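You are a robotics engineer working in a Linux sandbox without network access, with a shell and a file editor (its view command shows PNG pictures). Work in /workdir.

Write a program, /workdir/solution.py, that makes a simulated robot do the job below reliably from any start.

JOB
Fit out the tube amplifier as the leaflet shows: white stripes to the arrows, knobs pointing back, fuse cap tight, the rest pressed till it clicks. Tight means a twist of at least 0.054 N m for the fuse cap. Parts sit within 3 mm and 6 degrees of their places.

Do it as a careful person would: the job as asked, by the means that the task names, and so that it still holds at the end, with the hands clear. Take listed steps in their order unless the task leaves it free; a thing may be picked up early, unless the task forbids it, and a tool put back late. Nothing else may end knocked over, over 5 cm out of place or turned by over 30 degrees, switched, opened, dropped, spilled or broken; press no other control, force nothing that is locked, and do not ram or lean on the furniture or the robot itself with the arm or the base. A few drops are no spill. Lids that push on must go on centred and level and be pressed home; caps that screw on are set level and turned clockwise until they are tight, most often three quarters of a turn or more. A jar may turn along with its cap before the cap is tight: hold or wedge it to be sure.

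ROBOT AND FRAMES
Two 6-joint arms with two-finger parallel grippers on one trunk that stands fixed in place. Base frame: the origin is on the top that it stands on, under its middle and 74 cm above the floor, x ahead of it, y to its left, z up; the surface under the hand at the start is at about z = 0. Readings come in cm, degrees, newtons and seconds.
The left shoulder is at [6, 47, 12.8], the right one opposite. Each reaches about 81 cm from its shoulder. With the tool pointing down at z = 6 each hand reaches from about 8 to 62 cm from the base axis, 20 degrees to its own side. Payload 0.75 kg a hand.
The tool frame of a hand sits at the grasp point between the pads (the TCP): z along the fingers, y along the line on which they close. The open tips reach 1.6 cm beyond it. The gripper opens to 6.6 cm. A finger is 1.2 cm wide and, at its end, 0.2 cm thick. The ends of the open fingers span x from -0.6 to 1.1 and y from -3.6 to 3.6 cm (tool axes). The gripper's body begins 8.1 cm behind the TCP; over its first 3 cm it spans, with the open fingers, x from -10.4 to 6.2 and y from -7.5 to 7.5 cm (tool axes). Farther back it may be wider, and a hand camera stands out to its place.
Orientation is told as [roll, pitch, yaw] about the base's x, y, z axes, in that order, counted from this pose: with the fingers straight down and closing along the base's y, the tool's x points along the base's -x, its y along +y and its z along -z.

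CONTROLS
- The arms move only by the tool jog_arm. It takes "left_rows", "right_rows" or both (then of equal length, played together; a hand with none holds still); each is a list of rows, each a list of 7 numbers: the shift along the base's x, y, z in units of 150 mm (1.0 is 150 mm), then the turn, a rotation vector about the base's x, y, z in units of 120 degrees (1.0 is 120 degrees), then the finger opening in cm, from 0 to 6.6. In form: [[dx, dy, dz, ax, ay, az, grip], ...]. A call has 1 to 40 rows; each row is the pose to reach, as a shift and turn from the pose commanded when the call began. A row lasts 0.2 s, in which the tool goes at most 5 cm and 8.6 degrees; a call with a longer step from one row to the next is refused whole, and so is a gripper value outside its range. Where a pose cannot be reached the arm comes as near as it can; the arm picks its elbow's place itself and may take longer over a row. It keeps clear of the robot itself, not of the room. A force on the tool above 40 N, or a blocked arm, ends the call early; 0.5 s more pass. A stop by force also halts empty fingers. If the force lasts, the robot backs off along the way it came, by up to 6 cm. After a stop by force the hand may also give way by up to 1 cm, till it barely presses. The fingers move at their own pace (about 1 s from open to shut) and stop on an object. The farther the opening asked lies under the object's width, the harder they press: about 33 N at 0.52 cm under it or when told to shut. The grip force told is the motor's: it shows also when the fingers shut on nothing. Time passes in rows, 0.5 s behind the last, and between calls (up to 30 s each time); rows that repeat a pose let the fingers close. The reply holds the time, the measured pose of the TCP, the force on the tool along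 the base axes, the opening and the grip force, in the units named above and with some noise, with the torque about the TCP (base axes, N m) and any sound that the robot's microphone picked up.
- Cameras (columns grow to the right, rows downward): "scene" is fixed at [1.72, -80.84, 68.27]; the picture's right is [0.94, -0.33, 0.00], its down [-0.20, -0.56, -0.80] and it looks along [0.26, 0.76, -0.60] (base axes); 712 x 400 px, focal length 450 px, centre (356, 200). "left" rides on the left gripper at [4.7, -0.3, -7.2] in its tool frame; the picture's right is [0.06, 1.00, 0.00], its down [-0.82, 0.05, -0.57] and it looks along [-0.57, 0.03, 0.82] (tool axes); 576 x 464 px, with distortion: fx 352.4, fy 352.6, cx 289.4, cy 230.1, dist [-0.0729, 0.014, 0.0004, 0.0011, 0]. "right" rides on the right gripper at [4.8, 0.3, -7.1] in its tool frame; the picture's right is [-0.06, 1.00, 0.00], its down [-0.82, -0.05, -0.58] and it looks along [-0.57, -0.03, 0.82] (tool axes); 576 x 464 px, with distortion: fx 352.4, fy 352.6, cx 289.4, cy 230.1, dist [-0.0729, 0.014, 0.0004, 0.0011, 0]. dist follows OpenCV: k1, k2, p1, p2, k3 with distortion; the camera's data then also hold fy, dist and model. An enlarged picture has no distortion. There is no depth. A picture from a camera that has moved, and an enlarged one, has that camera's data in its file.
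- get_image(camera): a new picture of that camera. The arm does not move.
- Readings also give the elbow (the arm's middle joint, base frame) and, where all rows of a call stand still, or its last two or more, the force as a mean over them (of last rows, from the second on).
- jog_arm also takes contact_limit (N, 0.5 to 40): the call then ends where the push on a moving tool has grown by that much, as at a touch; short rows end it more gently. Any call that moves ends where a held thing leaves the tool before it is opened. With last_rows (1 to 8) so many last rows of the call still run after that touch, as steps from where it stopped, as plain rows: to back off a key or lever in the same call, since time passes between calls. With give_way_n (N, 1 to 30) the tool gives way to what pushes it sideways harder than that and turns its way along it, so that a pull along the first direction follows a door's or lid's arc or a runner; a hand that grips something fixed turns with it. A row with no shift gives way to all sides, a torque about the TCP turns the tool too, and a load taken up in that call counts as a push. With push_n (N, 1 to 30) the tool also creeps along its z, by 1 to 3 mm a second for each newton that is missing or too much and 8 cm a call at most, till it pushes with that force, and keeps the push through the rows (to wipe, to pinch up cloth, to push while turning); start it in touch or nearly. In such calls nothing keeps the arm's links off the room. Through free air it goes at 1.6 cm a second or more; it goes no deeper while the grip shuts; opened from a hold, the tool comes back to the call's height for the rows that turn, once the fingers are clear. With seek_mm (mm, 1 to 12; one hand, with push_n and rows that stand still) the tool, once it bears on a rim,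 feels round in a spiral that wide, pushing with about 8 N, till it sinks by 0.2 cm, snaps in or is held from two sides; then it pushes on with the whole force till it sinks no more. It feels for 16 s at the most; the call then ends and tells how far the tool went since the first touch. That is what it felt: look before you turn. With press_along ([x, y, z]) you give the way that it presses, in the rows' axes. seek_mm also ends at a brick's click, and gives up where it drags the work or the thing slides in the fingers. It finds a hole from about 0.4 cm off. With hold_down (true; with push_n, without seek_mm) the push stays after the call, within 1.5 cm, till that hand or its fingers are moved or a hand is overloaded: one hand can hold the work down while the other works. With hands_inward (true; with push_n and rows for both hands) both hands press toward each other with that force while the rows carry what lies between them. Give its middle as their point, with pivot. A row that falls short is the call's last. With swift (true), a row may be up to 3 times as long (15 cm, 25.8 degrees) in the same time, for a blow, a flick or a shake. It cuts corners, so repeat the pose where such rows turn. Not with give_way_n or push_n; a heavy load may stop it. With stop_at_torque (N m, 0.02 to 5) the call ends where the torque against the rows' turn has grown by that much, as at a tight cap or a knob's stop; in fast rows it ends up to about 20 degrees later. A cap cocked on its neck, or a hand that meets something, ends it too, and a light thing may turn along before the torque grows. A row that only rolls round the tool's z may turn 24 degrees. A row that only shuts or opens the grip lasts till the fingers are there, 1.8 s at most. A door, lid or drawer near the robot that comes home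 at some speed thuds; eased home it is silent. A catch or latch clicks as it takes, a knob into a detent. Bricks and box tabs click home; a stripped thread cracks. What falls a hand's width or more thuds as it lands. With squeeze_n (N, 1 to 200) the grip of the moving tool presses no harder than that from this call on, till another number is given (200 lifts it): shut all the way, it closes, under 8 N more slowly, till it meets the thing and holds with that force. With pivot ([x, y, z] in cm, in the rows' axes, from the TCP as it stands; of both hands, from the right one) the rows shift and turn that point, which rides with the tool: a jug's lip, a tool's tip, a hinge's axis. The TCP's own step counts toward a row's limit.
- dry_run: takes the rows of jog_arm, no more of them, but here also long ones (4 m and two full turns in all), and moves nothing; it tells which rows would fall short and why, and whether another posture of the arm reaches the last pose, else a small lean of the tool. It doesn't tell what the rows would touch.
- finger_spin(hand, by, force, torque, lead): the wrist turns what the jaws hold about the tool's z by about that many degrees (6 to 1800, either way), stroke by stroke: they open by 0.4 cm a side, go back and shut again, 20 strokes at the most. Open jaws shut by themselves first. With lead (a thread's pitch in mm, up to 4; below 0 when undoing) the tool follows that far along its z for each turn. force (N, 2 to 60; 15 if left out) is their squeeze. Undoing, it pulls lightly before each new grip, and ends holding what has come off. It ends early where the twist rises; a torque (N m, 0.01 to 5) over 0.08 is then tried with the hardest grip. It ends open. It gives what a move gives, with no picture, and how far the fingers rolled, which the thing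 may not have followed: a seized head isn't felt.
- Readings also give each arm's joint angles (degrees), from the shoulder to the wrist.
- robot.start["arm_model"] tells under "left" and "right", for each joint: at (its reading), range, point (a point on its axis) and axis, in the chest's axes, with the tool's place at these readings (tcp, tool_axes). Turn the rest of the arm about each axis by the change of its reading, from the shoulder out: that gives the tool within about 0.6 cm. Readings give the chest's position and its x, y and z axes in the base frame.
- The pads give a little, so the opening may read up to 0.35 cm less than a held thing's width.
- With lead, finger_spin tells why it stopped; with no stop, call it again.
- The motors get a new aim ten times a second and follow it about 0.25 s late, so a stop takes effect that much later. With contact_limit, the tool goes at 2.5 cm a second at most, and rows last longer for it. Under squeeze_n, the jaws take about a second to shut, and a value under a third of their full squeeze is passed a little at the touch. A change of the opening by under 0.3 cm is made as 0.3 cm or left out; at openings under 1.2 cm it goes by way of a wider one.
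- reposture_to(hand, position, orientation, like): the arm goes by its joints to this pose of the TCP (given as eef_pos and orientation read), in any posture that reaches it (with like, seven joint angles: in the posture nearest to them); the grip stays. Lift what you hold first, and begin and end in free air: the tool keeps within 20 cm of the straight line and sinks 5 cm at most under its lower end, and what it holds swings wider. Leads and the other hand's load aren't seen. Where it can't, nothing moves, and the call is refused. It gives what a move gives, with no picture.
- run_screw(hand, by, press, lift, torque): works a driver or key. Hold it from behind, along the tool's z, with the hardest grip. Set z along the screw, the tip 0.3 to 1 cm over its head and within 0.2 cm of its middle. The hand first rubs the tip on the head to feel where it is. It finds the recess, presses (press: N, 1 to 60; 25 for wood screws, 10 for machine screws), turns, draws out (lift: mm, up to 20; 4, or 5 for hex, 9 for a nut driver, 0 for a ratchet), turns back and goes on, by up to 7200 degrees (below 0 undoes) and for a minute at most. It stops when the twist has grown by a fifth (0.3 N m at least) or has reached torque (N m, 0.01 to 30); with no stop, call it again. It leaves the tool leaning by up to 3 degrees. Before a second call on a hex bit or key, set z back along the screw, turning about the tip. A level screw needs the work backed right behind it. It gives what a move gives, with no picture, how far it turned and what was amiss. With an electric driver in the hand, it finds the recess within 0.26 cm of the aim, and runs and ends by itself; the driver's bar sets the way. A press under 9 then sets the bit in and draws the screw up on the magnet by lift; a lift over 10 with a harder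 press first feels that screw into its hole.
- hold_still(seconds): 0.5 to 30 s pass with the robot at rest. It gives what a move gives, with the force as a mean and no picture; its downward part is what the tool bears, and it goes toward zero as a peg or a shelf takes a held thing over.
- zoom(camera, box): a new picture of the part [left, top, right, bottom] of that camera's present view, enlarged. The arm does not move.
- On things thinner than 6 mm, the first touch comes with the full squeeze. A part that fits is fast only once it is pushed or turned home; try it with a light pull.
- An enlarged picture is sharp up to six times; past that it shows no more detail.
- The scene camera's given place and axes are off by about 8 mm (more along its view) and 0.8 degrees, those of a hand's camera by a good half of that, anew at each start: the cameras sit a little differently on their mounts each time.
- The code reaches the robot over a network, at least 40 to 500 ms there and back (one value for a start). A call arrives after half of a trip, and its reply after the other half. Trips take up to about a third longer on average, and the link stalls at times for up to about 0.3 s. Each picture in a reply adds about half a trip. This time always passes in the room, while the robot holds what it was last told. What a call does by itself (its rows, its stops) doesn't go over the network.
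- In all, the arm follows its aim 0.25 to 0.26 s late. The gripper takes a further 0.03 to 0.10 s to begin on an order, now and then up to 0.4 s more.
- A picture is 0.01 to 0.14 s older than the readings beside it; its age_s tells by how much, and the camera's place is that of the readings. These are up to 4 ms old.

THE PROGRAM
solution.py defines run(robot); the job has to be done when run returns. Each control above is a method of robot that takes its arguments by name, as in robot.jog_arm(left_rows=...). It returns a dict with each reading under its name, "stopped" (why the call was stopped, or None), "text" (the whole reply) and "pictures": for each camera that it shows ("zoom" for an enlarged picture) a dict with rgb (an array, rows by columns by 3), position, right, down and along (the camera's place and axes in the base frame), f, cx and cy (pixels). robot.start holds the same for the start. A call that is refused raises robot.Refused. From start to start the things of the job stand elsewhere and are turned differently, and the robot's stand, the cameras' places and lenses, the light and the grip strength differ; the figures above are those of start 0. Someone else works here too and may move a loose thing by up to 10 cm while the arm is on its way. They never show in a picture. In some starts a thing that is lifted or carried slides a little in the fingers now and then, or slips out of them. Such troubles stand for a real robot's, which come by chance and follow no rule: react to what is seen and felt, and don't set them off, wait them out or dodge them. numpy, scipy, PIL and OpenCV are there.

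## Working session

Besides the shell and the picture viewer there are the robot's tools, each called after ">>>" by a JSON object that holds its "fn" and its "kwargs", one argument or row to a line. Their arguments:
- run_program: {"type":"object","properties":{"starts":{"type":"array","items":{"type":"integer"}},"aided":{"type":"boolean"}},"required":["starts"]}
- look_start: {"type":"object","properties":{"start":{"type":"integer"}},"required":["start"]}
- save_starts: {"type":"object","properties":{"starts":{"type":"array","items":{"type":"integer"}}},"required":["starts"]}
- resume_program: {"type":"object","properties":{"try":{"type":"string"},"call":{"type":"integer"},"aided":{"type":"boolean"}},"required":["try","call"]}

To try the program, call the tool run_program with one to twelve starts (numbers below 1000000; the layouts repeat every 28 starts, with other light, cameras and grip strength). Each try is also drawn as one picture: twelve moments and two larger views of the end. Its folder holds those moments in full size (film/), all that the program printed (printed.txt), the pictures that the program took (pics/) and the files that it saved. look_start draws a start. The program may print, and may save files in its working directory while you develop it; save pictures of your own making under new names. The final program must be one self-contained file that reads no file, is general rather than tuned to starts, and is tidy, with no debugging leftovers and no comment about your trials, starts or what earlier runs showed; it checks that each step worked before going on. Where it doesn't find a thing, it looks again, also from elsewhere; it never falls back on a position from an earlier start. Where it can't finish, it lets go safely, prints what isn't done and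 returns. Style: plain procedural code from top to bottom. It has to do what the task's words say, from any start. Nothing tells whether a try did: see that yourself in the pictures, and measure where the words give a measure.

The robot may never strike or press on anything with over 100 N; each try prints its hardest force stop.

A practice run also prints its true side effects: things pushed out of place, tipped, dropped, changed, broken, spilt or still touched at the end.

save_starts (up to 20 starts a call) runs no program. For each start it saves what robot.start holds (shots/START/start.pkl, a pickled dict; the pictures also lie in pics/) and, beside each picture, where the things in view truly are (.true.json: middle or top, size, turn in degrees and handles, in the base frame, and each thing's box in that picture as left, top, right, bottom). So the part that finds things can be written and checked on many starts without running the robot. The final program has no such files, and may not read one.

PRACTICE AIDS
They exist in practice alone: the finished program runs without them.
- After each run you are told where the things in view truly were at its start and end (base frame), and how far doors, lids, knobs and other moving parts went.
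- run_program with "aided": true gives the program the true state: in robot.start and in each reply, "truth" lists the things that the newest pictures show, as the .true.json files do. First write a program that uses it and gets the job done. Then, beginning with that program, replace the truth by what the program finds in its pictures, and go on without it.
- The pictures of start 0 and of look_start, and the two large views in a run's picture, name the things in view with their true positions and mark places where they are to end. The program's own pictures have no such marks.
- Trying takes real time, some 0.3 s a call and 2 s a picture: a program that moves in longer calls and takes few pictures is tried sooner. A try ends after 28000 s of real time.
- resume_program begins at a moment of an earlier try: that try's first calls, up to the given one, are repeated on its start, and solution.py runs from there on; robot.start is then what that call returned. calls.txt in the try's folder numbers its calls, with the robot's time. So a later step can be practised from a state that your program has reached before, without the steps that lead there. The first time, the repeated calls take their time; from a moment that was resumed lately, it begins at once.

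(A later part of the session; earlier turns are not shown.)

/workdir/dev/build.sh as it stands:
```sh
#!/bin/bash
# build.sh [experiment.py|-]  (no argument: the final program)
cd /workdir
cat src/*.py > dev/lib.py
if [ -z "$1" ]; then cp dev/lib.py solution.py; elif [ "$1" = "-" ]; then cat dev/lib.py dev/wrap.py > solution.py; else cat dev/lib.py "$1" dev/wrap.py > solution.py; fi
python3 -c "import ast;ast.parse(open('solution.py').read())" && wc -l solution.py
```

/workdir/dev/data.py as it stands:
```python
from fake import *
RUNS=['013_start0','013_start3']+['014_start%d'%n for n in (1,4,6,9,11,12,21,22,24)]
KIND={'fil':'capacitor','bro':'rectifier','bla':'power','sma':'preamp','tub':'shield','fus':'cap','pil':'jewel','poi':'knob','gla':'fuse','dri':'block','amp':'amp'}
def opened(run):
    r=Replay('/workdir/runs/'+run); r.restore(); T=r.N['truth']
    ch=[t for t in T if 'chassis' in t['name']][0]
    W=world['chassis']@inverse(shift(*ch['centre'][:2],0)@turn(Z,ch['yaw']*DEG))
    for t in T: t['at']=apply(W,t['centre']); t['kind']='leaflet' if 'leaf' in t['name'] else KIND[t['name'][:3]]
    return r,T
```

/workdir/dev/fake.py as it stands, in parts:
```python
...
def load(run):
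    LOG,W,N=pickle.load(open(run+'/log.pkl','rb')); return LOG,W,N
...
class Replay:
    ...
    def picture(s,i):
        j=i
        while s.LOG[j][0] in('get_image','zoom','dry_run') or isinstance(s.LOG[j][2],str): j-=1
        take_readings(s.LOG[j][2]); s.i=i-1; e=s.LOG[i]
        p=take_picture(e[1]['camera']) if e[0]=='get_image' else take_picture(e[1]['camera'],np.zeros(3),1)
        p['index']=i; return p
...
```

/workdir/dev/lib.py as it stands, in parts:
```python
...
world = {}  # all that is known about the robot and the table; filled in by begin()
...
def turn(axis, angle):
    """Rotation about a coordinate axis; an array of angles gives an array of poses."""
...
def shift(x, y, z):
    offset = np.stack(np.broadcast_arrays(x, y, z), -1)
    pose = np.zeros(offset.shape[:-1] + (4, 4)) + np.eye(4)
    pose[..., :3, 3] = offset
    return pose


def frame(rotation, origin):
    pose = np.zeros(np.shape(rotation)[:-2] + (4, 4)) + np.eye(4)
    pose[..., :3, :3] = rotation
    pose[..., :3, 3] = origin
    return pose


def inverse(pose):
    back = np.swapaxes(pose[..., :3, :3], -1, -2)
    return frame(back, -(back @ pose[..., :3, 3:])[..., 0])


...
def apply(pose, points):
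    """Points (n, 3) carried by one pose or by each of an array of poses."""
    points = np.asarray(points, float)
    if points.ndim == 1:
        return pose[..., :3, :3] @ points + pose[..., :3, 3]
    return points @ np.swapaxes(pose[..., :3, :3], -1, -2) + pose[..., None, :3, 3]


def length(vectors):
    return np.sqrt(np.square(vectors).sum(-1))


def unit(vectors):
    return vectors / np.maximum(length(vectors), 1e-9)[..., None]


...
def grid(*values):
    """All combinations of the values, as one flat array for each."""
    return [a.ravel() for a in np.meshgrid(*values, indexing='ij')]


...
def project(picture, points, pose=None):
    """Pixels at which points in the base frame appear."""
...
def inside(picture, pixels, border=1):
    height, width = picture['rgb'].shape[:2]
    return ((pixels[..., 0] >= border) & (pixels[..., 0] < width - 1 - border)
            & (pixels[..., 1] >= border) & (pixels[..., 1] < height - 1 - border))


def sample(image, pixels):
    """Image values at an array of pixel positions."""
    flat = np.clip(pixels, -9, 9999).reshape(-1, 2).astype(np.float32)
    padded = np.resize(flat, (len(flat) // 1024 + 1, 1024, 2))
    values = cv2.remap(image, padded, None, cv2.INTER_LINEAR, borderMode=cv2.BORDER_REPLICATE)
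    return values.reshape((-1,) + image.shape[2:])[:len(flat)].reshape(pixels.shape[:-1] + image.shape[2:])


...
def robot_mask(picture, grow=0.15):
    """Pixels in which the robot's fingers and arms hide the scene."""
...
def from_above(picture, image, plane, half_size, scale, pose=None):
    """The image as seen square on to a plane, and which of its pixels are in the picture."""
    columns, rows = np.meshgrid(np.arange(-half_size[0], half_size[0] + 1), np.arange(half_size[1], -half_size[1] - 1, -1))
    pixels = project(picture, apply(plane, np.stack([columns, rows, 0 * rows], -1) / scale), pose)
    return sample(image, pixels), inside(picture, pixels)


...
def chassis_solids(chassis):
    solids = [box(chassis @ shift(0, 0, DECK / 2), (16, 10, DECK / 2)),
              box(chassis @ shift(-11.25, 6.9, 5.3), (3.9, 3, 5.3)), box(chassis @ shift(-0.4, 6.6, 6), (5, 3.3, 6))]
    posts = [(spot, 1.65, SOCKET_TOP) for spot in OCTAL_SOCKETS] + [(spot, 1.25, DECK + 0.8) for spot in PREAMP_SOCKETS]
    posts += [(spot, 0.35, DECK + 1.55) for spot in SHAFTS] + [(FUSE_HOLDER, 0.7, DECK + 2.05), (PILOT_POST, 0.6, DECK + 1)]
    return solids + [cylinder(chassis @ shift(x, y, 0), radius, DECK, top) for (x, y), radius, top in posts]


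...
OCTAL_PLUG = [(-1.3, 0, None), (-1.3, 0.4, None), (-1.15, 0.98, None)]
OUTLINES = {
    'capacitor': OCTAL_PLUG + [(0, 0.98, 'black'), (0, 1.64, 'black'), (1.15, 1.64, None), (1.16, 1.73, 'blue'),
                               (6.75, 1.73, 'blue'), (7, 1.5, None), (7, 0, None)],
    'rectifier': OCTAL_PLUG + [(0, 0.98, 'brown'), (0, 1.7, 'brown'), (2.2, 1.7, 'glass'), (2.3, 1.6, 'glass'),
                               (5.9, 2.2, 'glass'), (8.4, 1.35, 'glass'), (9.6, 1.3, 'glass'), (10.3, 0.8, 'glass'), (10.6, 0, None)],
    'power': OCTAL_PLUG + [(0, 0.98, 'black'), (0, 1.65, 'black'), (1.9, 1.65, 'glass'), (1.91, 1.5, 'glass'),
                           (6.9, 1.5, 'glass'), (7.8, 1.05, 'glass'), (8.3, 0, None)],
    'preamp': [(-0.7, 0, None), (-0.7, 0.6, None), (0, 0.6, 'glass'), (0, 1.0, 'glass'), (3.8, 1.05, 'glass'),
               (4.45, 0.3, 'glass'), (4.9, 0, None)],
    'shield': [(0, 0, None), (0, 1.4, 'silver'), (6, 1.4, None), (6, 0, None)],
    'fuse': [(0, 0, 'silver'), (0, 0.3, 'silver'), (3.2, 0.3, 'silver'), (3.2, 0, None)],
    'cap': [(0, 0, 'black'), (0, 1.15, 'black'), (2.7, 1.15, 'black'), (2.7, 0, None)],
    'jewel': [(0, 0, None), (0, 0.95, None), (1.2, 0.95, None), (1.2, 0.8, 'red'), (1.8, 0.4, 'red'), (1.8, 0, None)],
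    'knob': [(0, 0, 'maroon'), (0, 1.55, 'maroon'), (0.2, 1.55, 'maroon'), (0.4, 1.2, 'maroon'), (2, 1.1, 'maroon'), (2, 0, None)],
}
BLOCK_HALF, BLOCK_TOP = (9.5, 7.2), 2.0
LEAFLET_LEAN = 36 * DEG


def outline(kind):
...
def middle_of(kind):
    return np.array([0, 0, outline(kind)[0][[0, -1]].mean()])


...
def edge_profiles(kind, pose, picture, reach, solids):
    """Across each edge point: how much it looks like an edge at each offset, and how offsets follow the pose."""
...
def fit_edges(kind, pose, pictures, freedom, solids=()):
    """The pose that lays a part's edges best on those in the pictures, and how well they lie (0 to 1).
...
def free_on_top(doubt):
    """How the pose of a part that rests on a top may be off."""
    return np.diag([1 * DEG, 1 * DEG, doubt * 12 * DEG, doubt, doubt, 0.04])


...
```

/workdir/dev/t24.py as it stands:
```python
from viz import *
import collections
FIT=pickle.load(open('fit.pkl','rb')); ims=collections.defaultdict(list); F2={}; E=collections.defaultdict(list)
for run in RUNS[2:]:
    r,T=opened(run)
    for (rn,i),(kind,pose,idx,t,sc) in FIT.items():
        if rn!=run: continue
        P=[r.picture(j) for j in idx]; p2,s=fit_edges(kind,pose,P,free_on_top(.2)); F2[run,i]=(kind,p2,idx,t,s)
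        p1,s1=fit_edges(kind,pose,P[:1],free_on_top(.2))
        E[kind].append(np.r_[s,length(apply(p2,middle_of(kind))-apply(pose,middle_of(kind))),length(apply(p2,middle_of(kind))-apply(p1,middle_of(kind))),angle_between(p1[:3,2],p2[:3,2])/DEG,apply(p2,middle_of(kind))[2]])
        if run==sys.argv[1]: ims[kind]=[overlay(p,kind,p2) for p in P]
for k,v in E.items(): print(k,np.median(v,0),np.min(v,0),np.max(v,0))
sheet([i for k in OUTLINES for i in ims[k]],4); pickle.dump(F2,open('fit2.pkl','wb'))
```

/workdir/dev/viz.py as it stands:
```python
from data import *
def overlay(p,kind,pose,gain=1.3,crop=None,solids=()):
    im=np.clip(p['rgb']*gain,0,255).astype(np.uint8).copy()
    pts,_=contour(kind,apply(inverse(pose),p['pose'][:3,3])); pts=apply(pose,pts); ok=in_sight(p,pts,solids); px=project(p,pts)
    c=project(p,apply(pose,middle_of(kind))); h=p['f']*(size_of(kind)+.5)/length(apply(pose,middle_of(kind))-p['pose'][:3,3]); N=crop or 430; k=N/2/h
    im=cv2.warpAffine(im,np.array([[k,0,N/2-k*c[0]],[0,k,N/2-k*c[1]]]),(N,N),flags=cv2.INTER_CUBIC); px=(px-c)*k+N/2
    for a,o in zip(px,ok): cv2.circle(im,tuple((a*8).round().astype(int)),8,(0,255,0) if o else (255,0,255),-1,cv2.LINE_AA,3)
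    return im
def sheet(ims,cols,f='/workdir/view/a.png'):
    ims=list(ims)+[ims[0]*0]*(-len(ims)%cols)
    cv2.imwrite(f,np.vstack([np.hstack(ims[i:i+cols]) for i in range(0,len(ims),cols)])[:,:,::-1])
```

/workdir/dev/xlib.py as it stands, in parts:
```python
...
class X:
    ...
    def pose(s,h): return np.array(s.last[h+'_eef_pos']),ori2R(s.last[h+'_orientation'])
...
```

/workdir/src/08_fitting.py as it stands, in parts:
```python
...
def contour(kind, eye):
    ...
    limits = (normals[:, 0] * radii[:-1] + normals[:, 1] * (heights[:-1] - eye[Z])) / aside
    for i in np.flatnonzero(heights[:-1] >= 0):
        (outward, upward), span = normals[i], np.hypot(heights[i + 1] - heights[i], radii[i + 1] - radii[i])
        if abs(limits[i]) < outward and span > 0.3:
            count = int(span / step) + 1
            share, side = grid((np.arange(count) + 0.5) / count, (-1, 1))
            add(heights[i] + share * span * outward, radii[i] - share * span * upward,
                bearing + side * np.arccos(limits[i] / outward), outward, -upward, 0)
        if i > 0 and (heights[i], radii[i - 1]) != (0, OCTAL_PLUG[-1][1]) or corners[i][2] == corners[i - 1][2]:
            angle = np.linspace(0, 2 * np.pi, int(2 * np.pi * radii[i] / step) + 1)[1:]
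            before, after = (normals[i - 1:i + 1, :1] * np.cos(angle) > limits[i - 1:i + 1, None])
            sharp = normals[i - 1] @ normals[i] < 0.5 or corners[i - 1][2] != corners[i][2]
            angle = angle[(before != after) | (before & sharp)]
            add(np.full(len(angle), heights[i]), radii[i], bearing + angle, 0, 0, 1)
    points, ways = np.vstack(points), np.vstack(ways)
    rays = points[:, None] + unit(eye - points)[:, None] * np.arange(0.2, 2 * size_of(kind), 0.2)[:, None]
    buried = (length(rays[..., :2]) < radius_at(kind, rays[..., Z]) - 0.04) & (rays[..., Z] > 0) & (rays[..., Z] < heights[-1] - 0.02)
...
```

View /workdir/view/a.png

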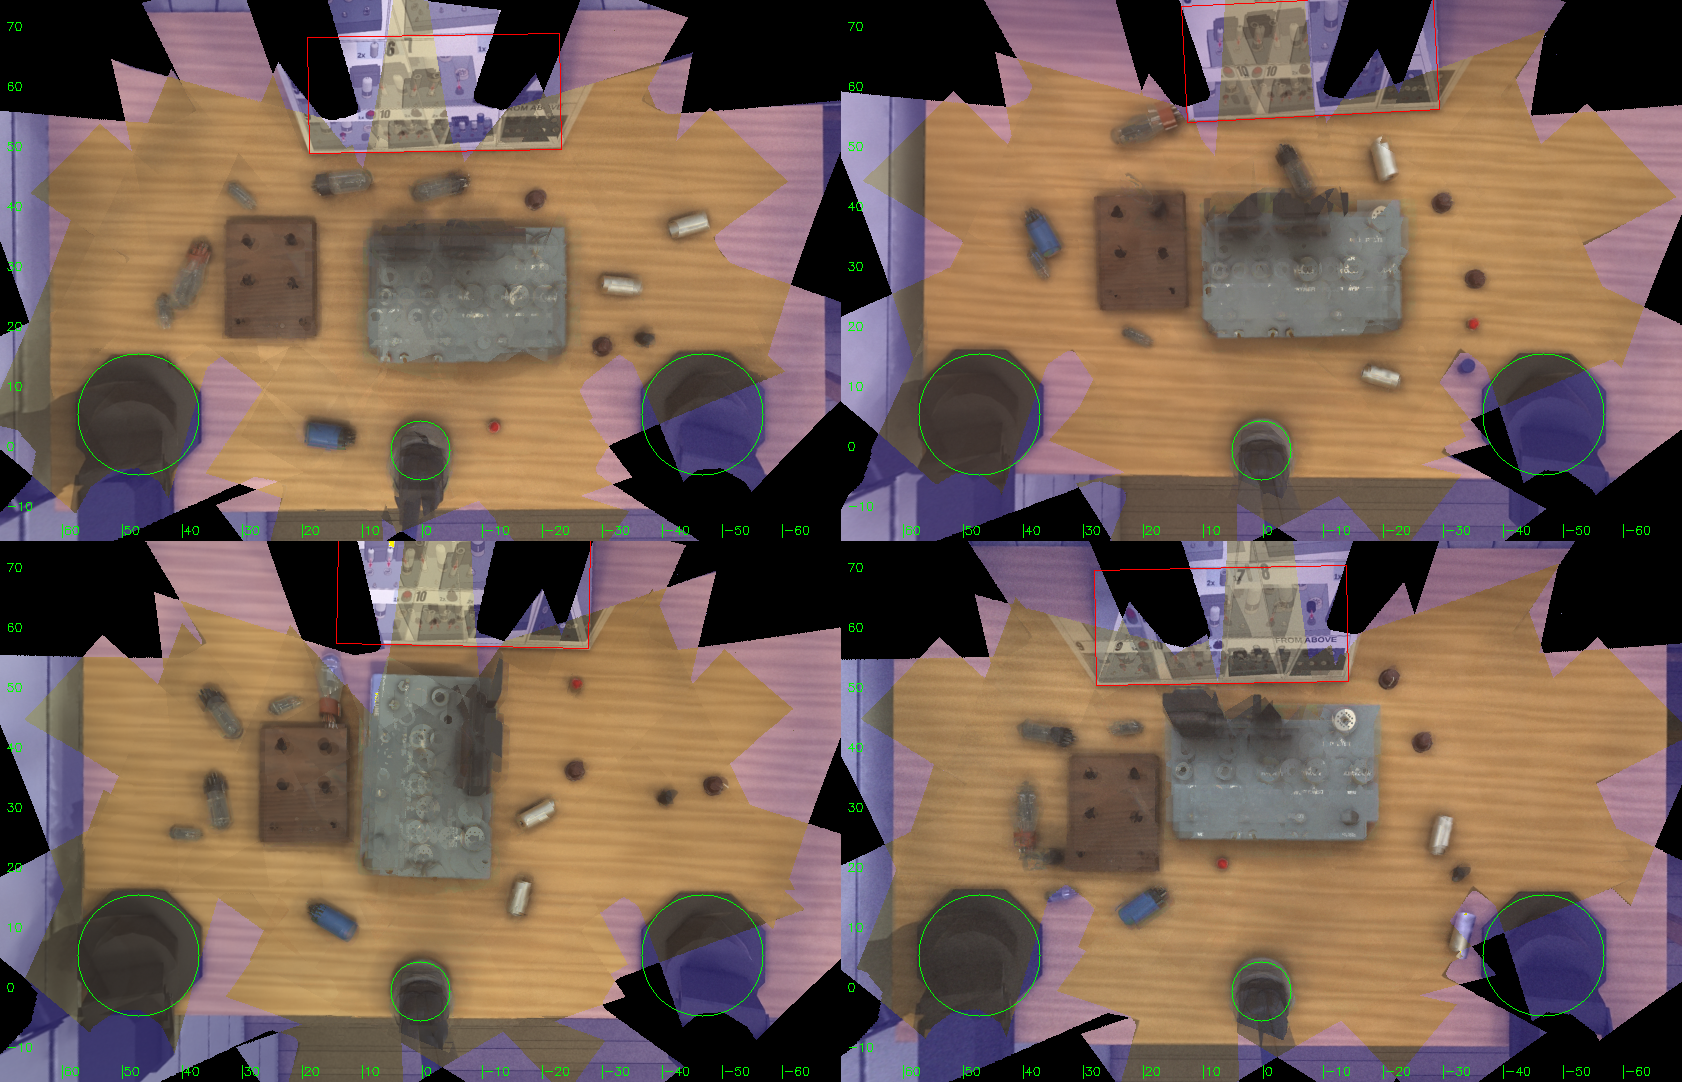

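```bash
cd /workdir && rm -f view/a.png && python3 - <<'EOF'
p='src/08_fitting.py'; s=open(p).read()
s=s.replace("if i > 0 and (heights[i], radii[i - 1]) != (0, OCTAL_PLUG[-1][1]) or corners[i][2] == corners[i - 1][2]:","if i > 0 and heights[i - 1] >= 0:")
open(p,'w').write(s)
EOF
dev/build.sh >/dev/null; cd dev && time python3 t24.py 014_start22
```

```text
power [0.69 0.11 0.05 1.21 1.6 ] [0.65 0.04 0.03 0.22 1.54] [0.73 0.32 0.08 2.08 5.5 ]
preamp [0.71 0.1  0.05 0.49 1.03] [0.68 0.05 0.01 0.07 0.99] [0.79 0.32 0.22 2.72 4.11]
shield [0.75 0.15 0.09 0.5  1.4 ] [0.69 0.05 0.02 0.12 1.37] [0.8  0.24 0.17 1.49 1.46]
knob [0.74 0.1  0.09 0.97 0.98] [0.69 0.05 0.03 0.38 0.95] [0.78 0.18 0.14 1.39 1.04]
cap [0.65 0.07 0.07 0.76 1.32] [0.59 0.02 0.04 0.38 1.22] [0.77 0.18 0.11 1.73 1.35]
rectifier [0.64 0.1  0.04 0.81 2.06] [0.63 0.07 0.01 0.61 2.04] [0.68 0.18 0.09 2.   2.09]
jewel [0.85 0.09 0.06 0.79 0.84] [0.83 0.04 0.04 0.39 0.82] [0.87 0.11 0.08 1.33 0.87]
capacitor [0.85 0.07 0.04 0.6  1.72] [0.83 0.02 0.03 0.05 1.66] [0.86 0.14 0.06 0.77 1.77]
real	0m16.865s
user	0m30.802s
sys	0m1.651s
```

View /workdir/view/a.png

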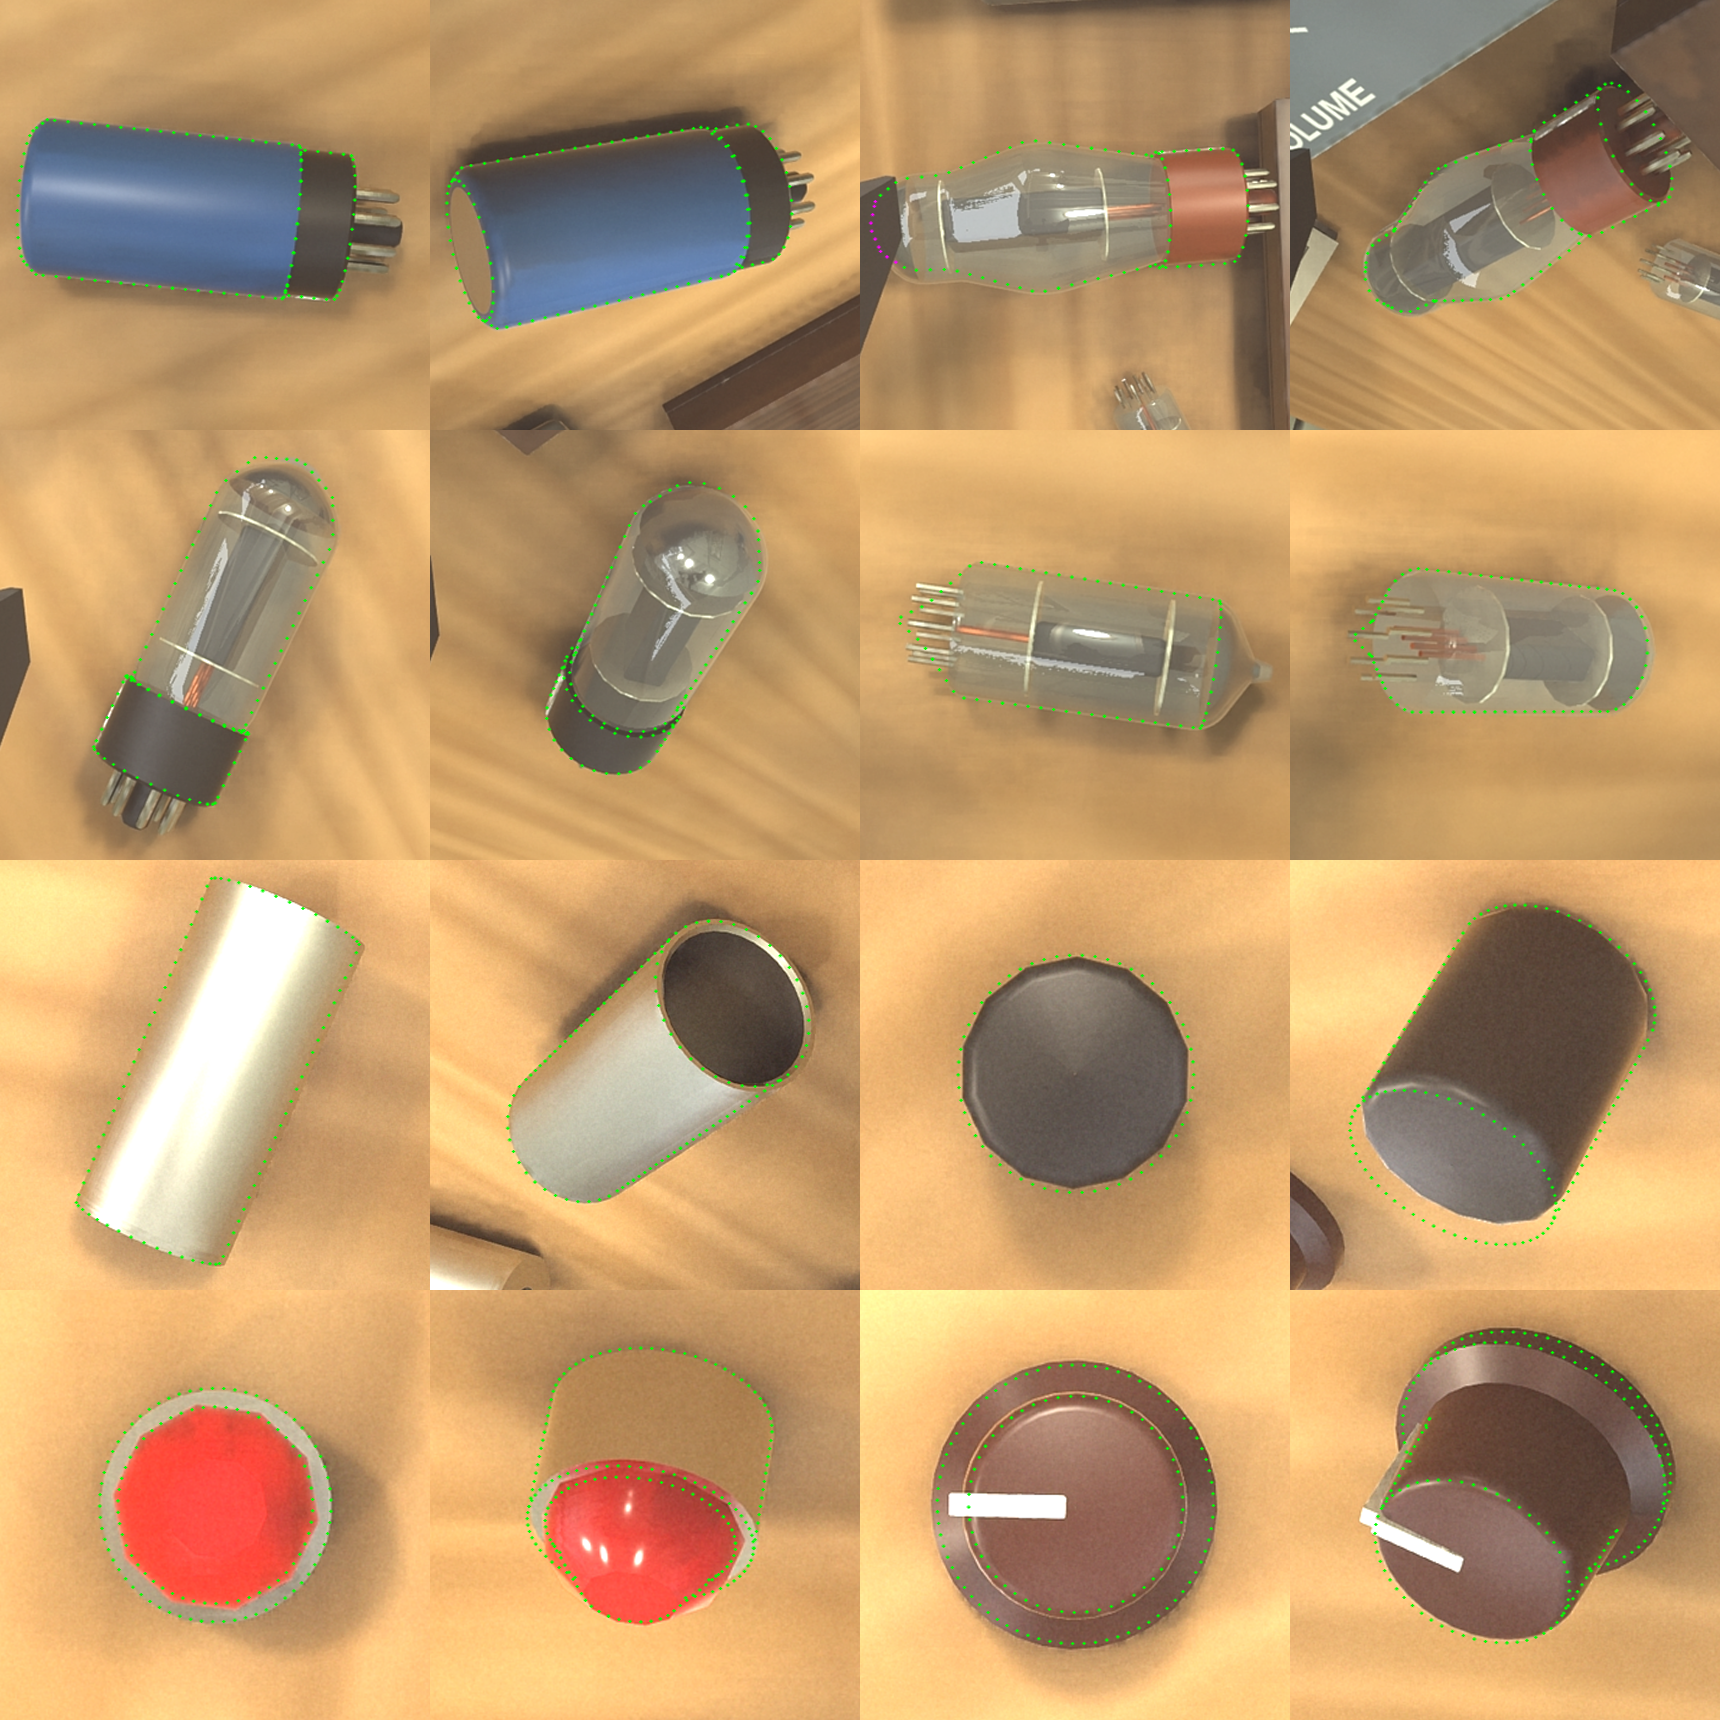

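```bash
cd /workdir && rm -f view/a.png && cat > dev/t25.py <<'EOF'
from viz import *
F2=pickle.load(open('fit2.pkl','rb')); out=[]
for kind,run,scale,hh in (('rectifier','014_start11',125,2.5),('power','014_start22',150,1.9),('preamp','014_start22',240,1.25)):
    r,T=opened(run); (k,pose,idx,t,s)=[v for (rn,i),v in F2.items() if rn==run and v[0]==kind][0]
    p=r.picture(idx[0]); at=apply(pose,middle_of(kind)); ax=pose[:3,2]*(-1 if kind=='preamp' else 1); n=p['pose'][:3,3]-at; print(unit(n)@ax,length(n)); n=unit(n-(n@ax)*ax)
    H=np.array([800,int(hh*scale)]); im=from_above(p,p['rgb'],frame(np.c_[ax,np.cross(n,ax),n],at),H,scale)[0]; im=np.clip((im.astype(float)-40)*1.7,0,255).astype(np.uint8); m=middle_of(kind)[2]
    for x in np.arange(-2,12,.5):
        c=int(H[0]+(x-m)*scale)
        for y in np.arange(-2.5,2.6,.5): cv2.circle(im,(c,int(H[1]+y*scale)),1,(0,255,0),-1)
        if x%1==0: cv2.putText(im,str(int(x)),(c+2,H[1]-3),0,.5,(0,255,0))
    out.append(im)
cv2.imwrite('/workdir/view/a.png',np.vstack(out)[:,:,::-1])
EOF
cd dev && python3 t25.py
```

```text
0.117829783652024 20.10434786079527
-0.009940348420937056 20.165364904300972
-0.010435812224027159 20.05817602034992
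```

View /workdir/view/a.png

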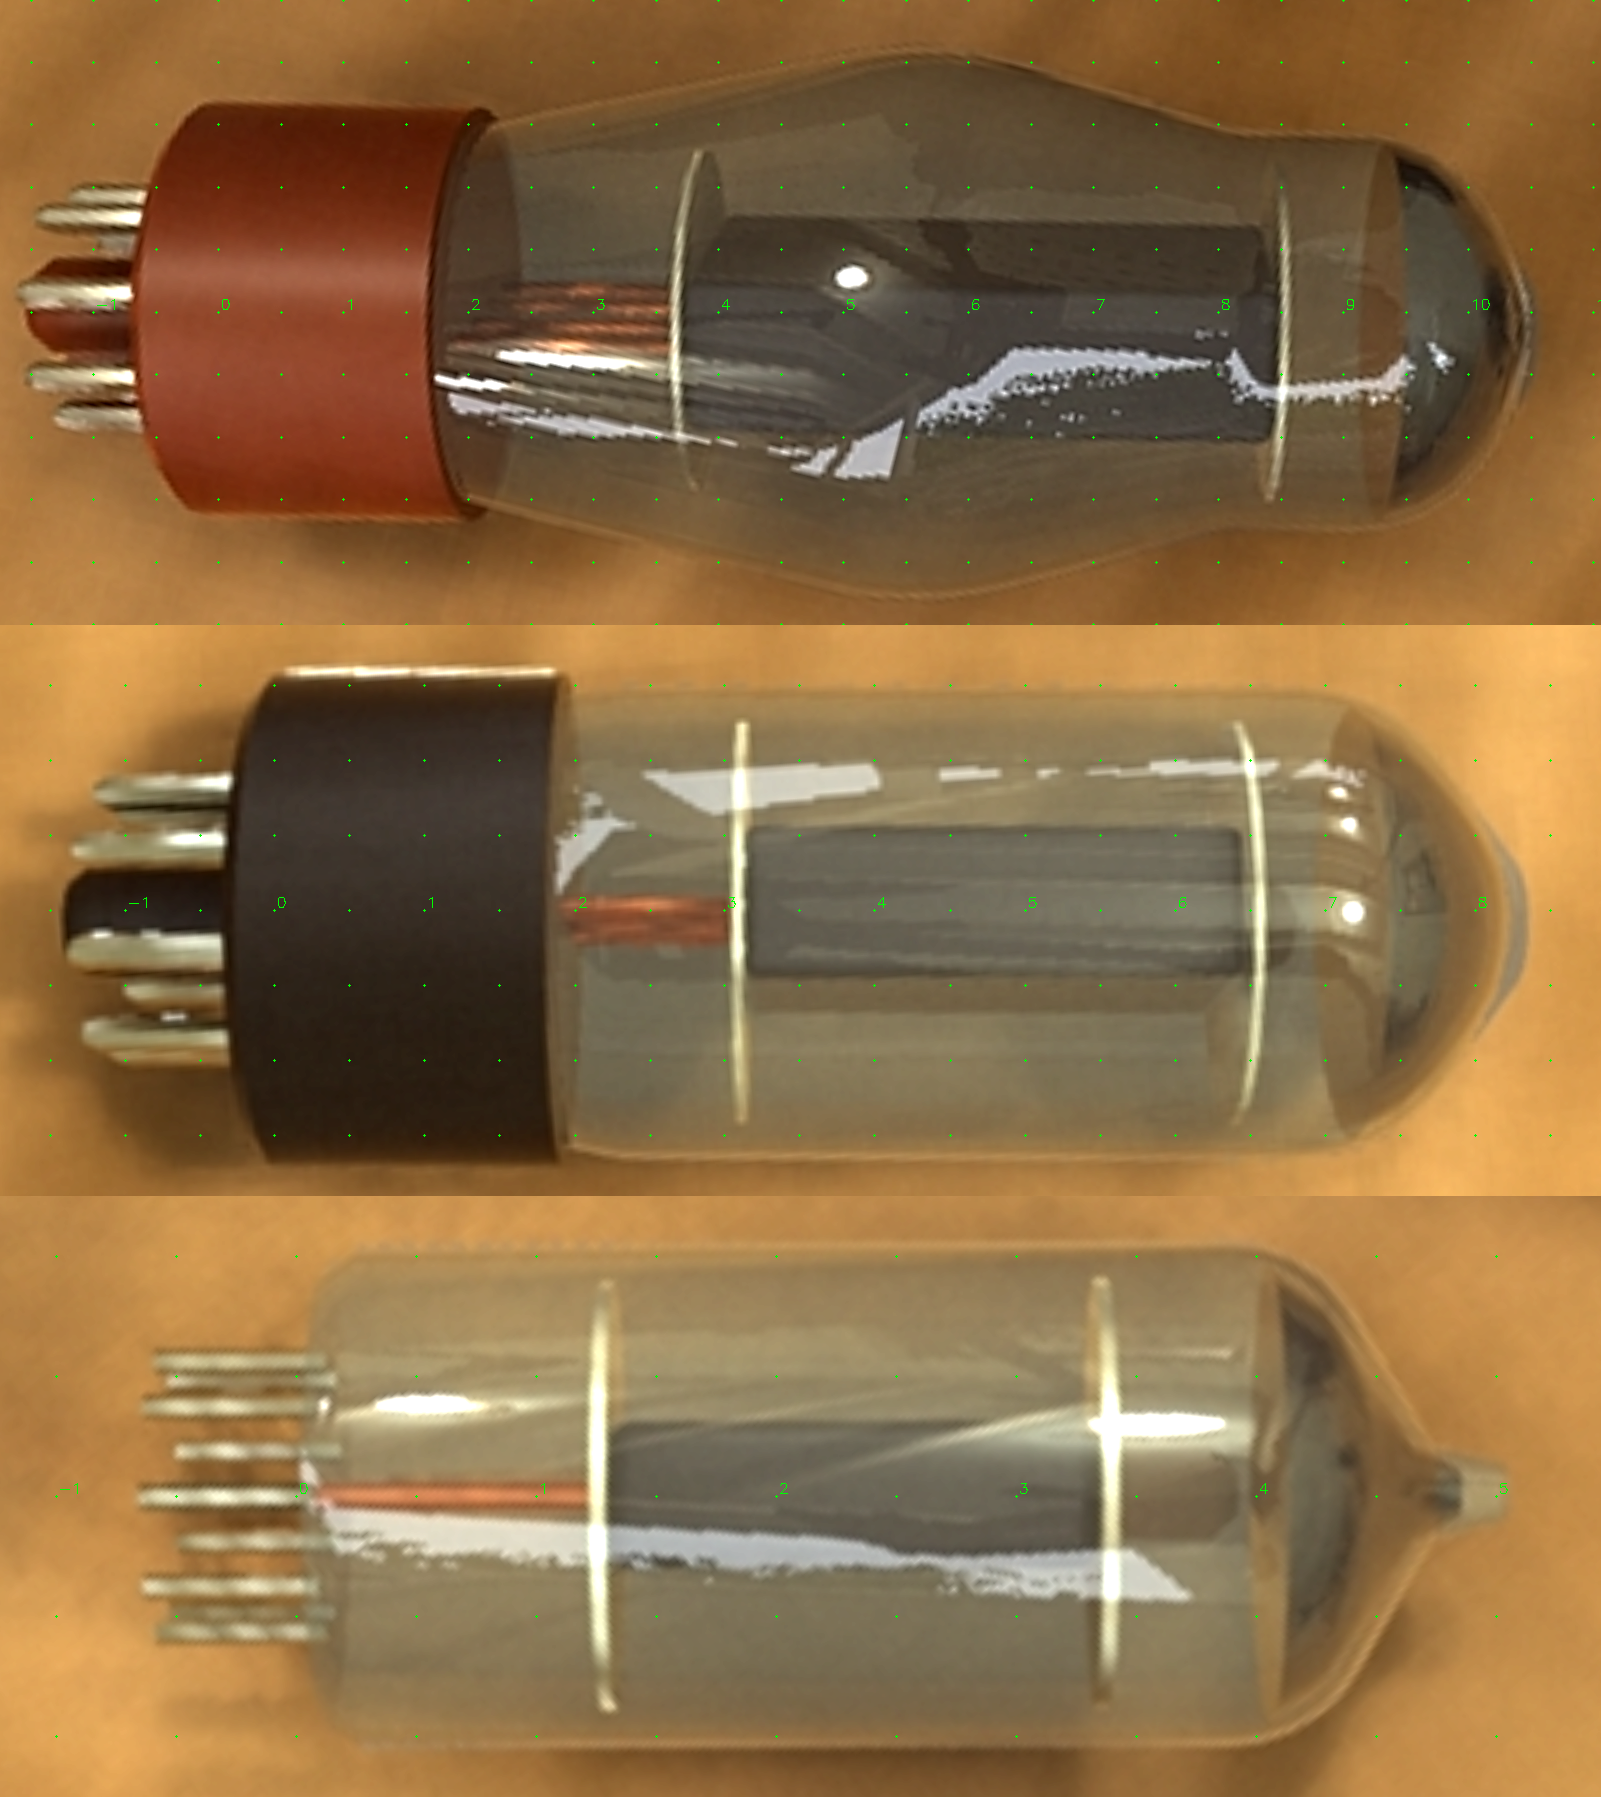

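```bash
cd /workdir && rm -f view/a.png && python3 - <<'EOF'
p='src/06_parts.py'; s=open(p).read()
a=s.index("OUTLINES = {"); b=s.index("BLOCK_HALF")
s=s[:a]+'''OUTLINES = {
    'capacitor': OCTAL_PLUG + [(0, 0.98, 'black'), (0, 1.64, 'black'), (1.2, 1.64, 'blue'), (1.22, 1.73, 'blue'),
                               (6.75, 1.73, 'blue'), (7, 1.45, None), (7, 0, None)],
    'rectifier': OCTAL_PLUG + [(0, 0.98, 'brown'), (0, 1.64, 'brown'), (2.2, 1.64, 'glass'), (2.22, 1.5, 'glass'),
                               (5.2, 2.17, 'glass'), (6.2, 2.17, 'glass'), (8.2, 1.57, 'glass'), (9.4, 1.53, 'glass'),
                               (10.15, 1.05, 'glass'), (10.6, 0, None)],
    'power': OCTAL_PLUG + [(0, 0.98, 'black'), (0, 1.64, 'black'), (1.95, 1.64, 'glass'), (1.97, 1.53, 'glass'),
                           (7.1, 1.55, 'glass'), (7.85, 1.05, 'glass'), (8.3, 0, None)],
    'preamp': [(-0.7, 0, None), (-0.7, 0.6, None), (0, 0.6, 'glass'), (0, 0.9, 'glass'), (0.2, 1.04, 'glass'),
               (3.9, 1.04, 'glass'), (4.25, 0.75, 'glass'), (4.6, 0.15, None), (4.9, 0.12, None), (4.9, 0, None)],
    'shield': [(0, 0, None), (0, 1.4, 'silver'), (6, 1.4, None), (6, 0, None)],
    'fuse': [(0, 0, 'silver'), (0, 0.3, 'silver'), (3.2, 0.3, 'silver'), (3.2, 0, None)],
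    'cap': [(0, 0, 'black'), (0, 1.13, 'black'), (2.45, 1.13, 'black'), (2.55, 1.02, 'black'), (2.7, 0, None)],
    'jewel': [(0, 0, None), (0, 0.95, None), (1.1, 0.95, None), (1.1, 0.8, 'red'), (1.5, 0.65, 'red'), (1.8, 0.35, 'red'),
              (1.8, 0, None)],
    'knob': [(0, 0, 'maroon'), (0, 1.55, 'maroon'), (0.25, 1.55, 'maroon'), (0.5, 1.2, 'maroon'), (1.85, 1.12, 'maroon'),
             (1.95, 1.0, 'maroon'), (1.95, 0, None)],
}
'''+s[b:]
open(p,'w').write(s)
EOF
dev/build.sh >/dev/null; cat > dev/t26.py <<'EOF'
from viz import *
import lib, collections
F2=pickle.load(open('fit2.pkl','rb')); D=collections.defaultdict(list)
oc=lib.colours
def cc(p,blur=.8):
    if 'c' not in p: p['c']=oc(p)
    return p['c']
lib.colours=cc; lib.in_sight=lambda p,pts,s=():inside(p,project(p,pts),4)&(sample(p['rm'],project(p,pts))<.01)
for run in RUNS[2:]:
    r,T=opened(run)
    for (rn,i),(kind,pose,idx,t,sc) in F2.items():
        if rn==run and kind in sys.argv[1:]:
            P=[r.picture(j) for j in idx]
            for p in P: p['rm']=robot_mask(p).astype(np.float32)
            D[kind].append([pose,P])
def flip(kind,pose): return pose@shift(*middle_of(kind))@turn(X,np.pi)@shift(*-middle_of(kind))
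for kind,L in D.items():
    if kind=='preamp':
        for e in L:
            f=[fit_edges(kind,q,e[1][:1],free_on_top(.25)) for q in(e[0],flip(kind,e[0]))]; cu=[]
            for q,s in f:
                p=e[1][0]; pts=apply(q,np.c_[(*grid([0],np.linspace(-.2,.2,21),np.linspace(.3,1,8)),)]); u=sample(cc(p),project(p,pts))[:,0].reshape(21,8).mean(1); cu.append(u.max()-np.median(u))
            print(np.array([f[0][1],f[1][1]]),np.array(cu)); e[0]=f[np.argmax(cu)][0]
        continue
    L=L[:9]
    def score(): return np.mean([cv2.GaussianBlur(edge_profiles(kind,pose,p,10,())[0],(9,1),1.5)[:,10].mean() for pose,P in L for p in P])
    O=lib.OUTLINES[kind]
    for it,st in enumerate((.06,.04,.02)):
        for e in L: e[0]=fit_edges(kind,e[0],e[1],free_on_top(.1))[0]
        best=score()
        for i in range(1,len(O)):
            for c in(0,1):
                if O[i][0]<0 or (c==0 and O[i][0]==0) or O[i][1]==0 or O[i][1]==.98: continue
                for d in(st,-st):
                    old=list(O); val=O[i][c]
                    for j in range(len(O)):
                        if O[j][c]==val and abs(j-i)<2: t=list(O[j]); t[c]=round(t[c]+d,2); O[j]=tuple(t)
                    s=score() if np.all(np.diff([o[0] for o in O])>=0) else 0
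                    if s>best: best=s; break
                    O[:]=old
    print(kind,round(best,3),[o[:2] for o in O],'z',np.median([e[0][2,3] for e in L]).round(2))
EOF
cd dev && (OMP_NUM_THREADS=1 python3 t26.py preamp cap capacitor shield > /tmp/a.txt & OMP_NUM_THREADS=1 python3 t26.py jewel knob; wait; cat /tmp/a.txt)
```

```text
knob 0.82 [(0, 0), (0, 1.61), (0.19, 1.61), (0.56, 1.26), (1.85, 1.12), (1.99, 1.0), (1.99, 0)] z -0.0
jewel 0.819 [(0, 0), (0, 0.95), (1.1, 0.95), (1.1, 0.8), (1.56, 0.67), (1.86, 0.35), (1.86, 0)] z -0.02
[0.71 0.75] [0.01 0.16]
[0.74 0.68] [0.21 0.01]
[0.64 0.67] [0.02 0.2 ]
[0.71 0.68] [0.17 0.02]
[0.68 0.71] [0.01 0.12]
[0.68 0.71] [0.01 0.2 ]
[0.69 0.74] [0.   0.26]
[0.67 0.71] [0.01 0.19]
[0.72 0.76] [0.04 0.03]
[0.67 0.71] [0.   0.22]
[0.63 0.68] [0.01 0.2 ]
[0.78 0.72] [0.11 0.01]
[0.71 0.75] [0.01 0.15]
[0.73 0.7 ] [0.19 0.01]
[0.7  0.74] [0.01 0.21]
[0.68 0.74] [0.   0.22]
[0.72 0.67] [0.09 0.01]
[0.66 0.68] [0.   0.23]
shield 0.68 [(0, 0), (0, 1.4), (6.02, 1.4), (6.02, 0)] z 1.44
cap 0.827 [(0, 0), (0, 1.13), (2.39, 1.13), (2.59, 1.04), (2.7, 0)] z -0.04
capacitor 0.833 [(-1.3, 0), (-1.3, 0.4), (-1.15, 0.98), (0, 0.98), (0, 1.58), (1.14, 1.58), (1.18, 1.73), (6.77, 1.73), (7, 1.37), (7, 0)] z 1.76
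```

```bash
cd /workdir && rm -f view/a.png && python3 - <<'EOF'
p='src/06_parts.py'; s=open(p).read()
s=s.replace("(0, 1.64, 'black'), (1.2, 1.64, 'blue'), (1.22, 1.73, 'blue')","(0, 1.6, 'black'), (1.16, 1.6, 'blue'), (1.18, 1.73, 'blue')").replace("(7, 1.45, None)","(7, 1.4, None)")
s=s.replace("(2.45, 1.13, 'black'), (2.55, 1.02, 'black')","(2.4, 1.13, 'black'), (2.58, 1.03, 'black')").replace("(1.5, 0.65, 'red'), (1.8, 0.35, 'red')","(1.55, 0.67, 'red'), (1.83, 0.35, 'red')").replace("(1.8, 0, None)","(1.83, 0, None)")
s=s.replace("(0, 1.55, 'maroon'), (0.25, 1.55, 'maroon'), (0.5, 1.2, 'maroon')","(0, 1.59, 'maroon'), (0.2, 1.59, 'maroon'), (0.55, 1.25, 'maroon')").replace("(1.95, 1.0, 'maroon'), (1.95, 0, None)","(2, 1, 'maroon'), (2, 0, None)")
open(p,'w').write(s)
EOF
dev/build.sh >/dev/null; cat > dev/t27.py <<'EOF'
from viz import *
r,T=opened('014_start9'); P=[r.picture(i) for i in list(r.F)[:30]]; C=world['chassis']; ims=[]
tg=apply(C,(-5,7,9)); ok=[p for p in P if inside(p,project(p,tg),90) and not robot_mask(p)[tuple(project(p,tg).astype(int)[::-1])]]
d=np.array([unit(apply(inverse(C),p['pose'][:3,3])-(-5,7,9)) for p in ok]); pick=[d[:,2].argmax(),d[:,0].argmax(),d[:,0].argmin(),d[:,1].argmin()]
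for i in pick:
    p=ok[i]; k=2.0; c=project(p,tg); M=np.array([[k,0,430-k*c[0]],[0,k,300-k*c[1]]]); im=cv2.warpAffine(np.clip((p['rgb']-25.)*2.2,0,255).astype(np.uint8),M,(860,600),flags=cv2.INTER_CUBIC)
    for s in [s for s in chassis_solids(C) if not s['round']]:
        cs=np.c_[(*grid(*[(-1,1)]*3),)]; px=(project(p,apply(s['pose'],cs*s['half']))-c)*k+(430,300)
        for a in range(8):
            for b in range(a):
                if abs(cs[a]-cs[b]).sum()==2: cv2.line(im,tuple(px[a].astype(int)),tuple(px[b].astype(int)),(0,255,0),1,cv2.LINE_AA)
    ims.append(im); print(d[i])
sheet(ims,2)
EOF
cd dev && python3 t27.py
```

```text
[0.15 0.05 0.99]
[ 0.79 -0.35  0.5 ]
[-0.44 -0.03  0.9 ]
[-0.11 -0.83  0.55]
```

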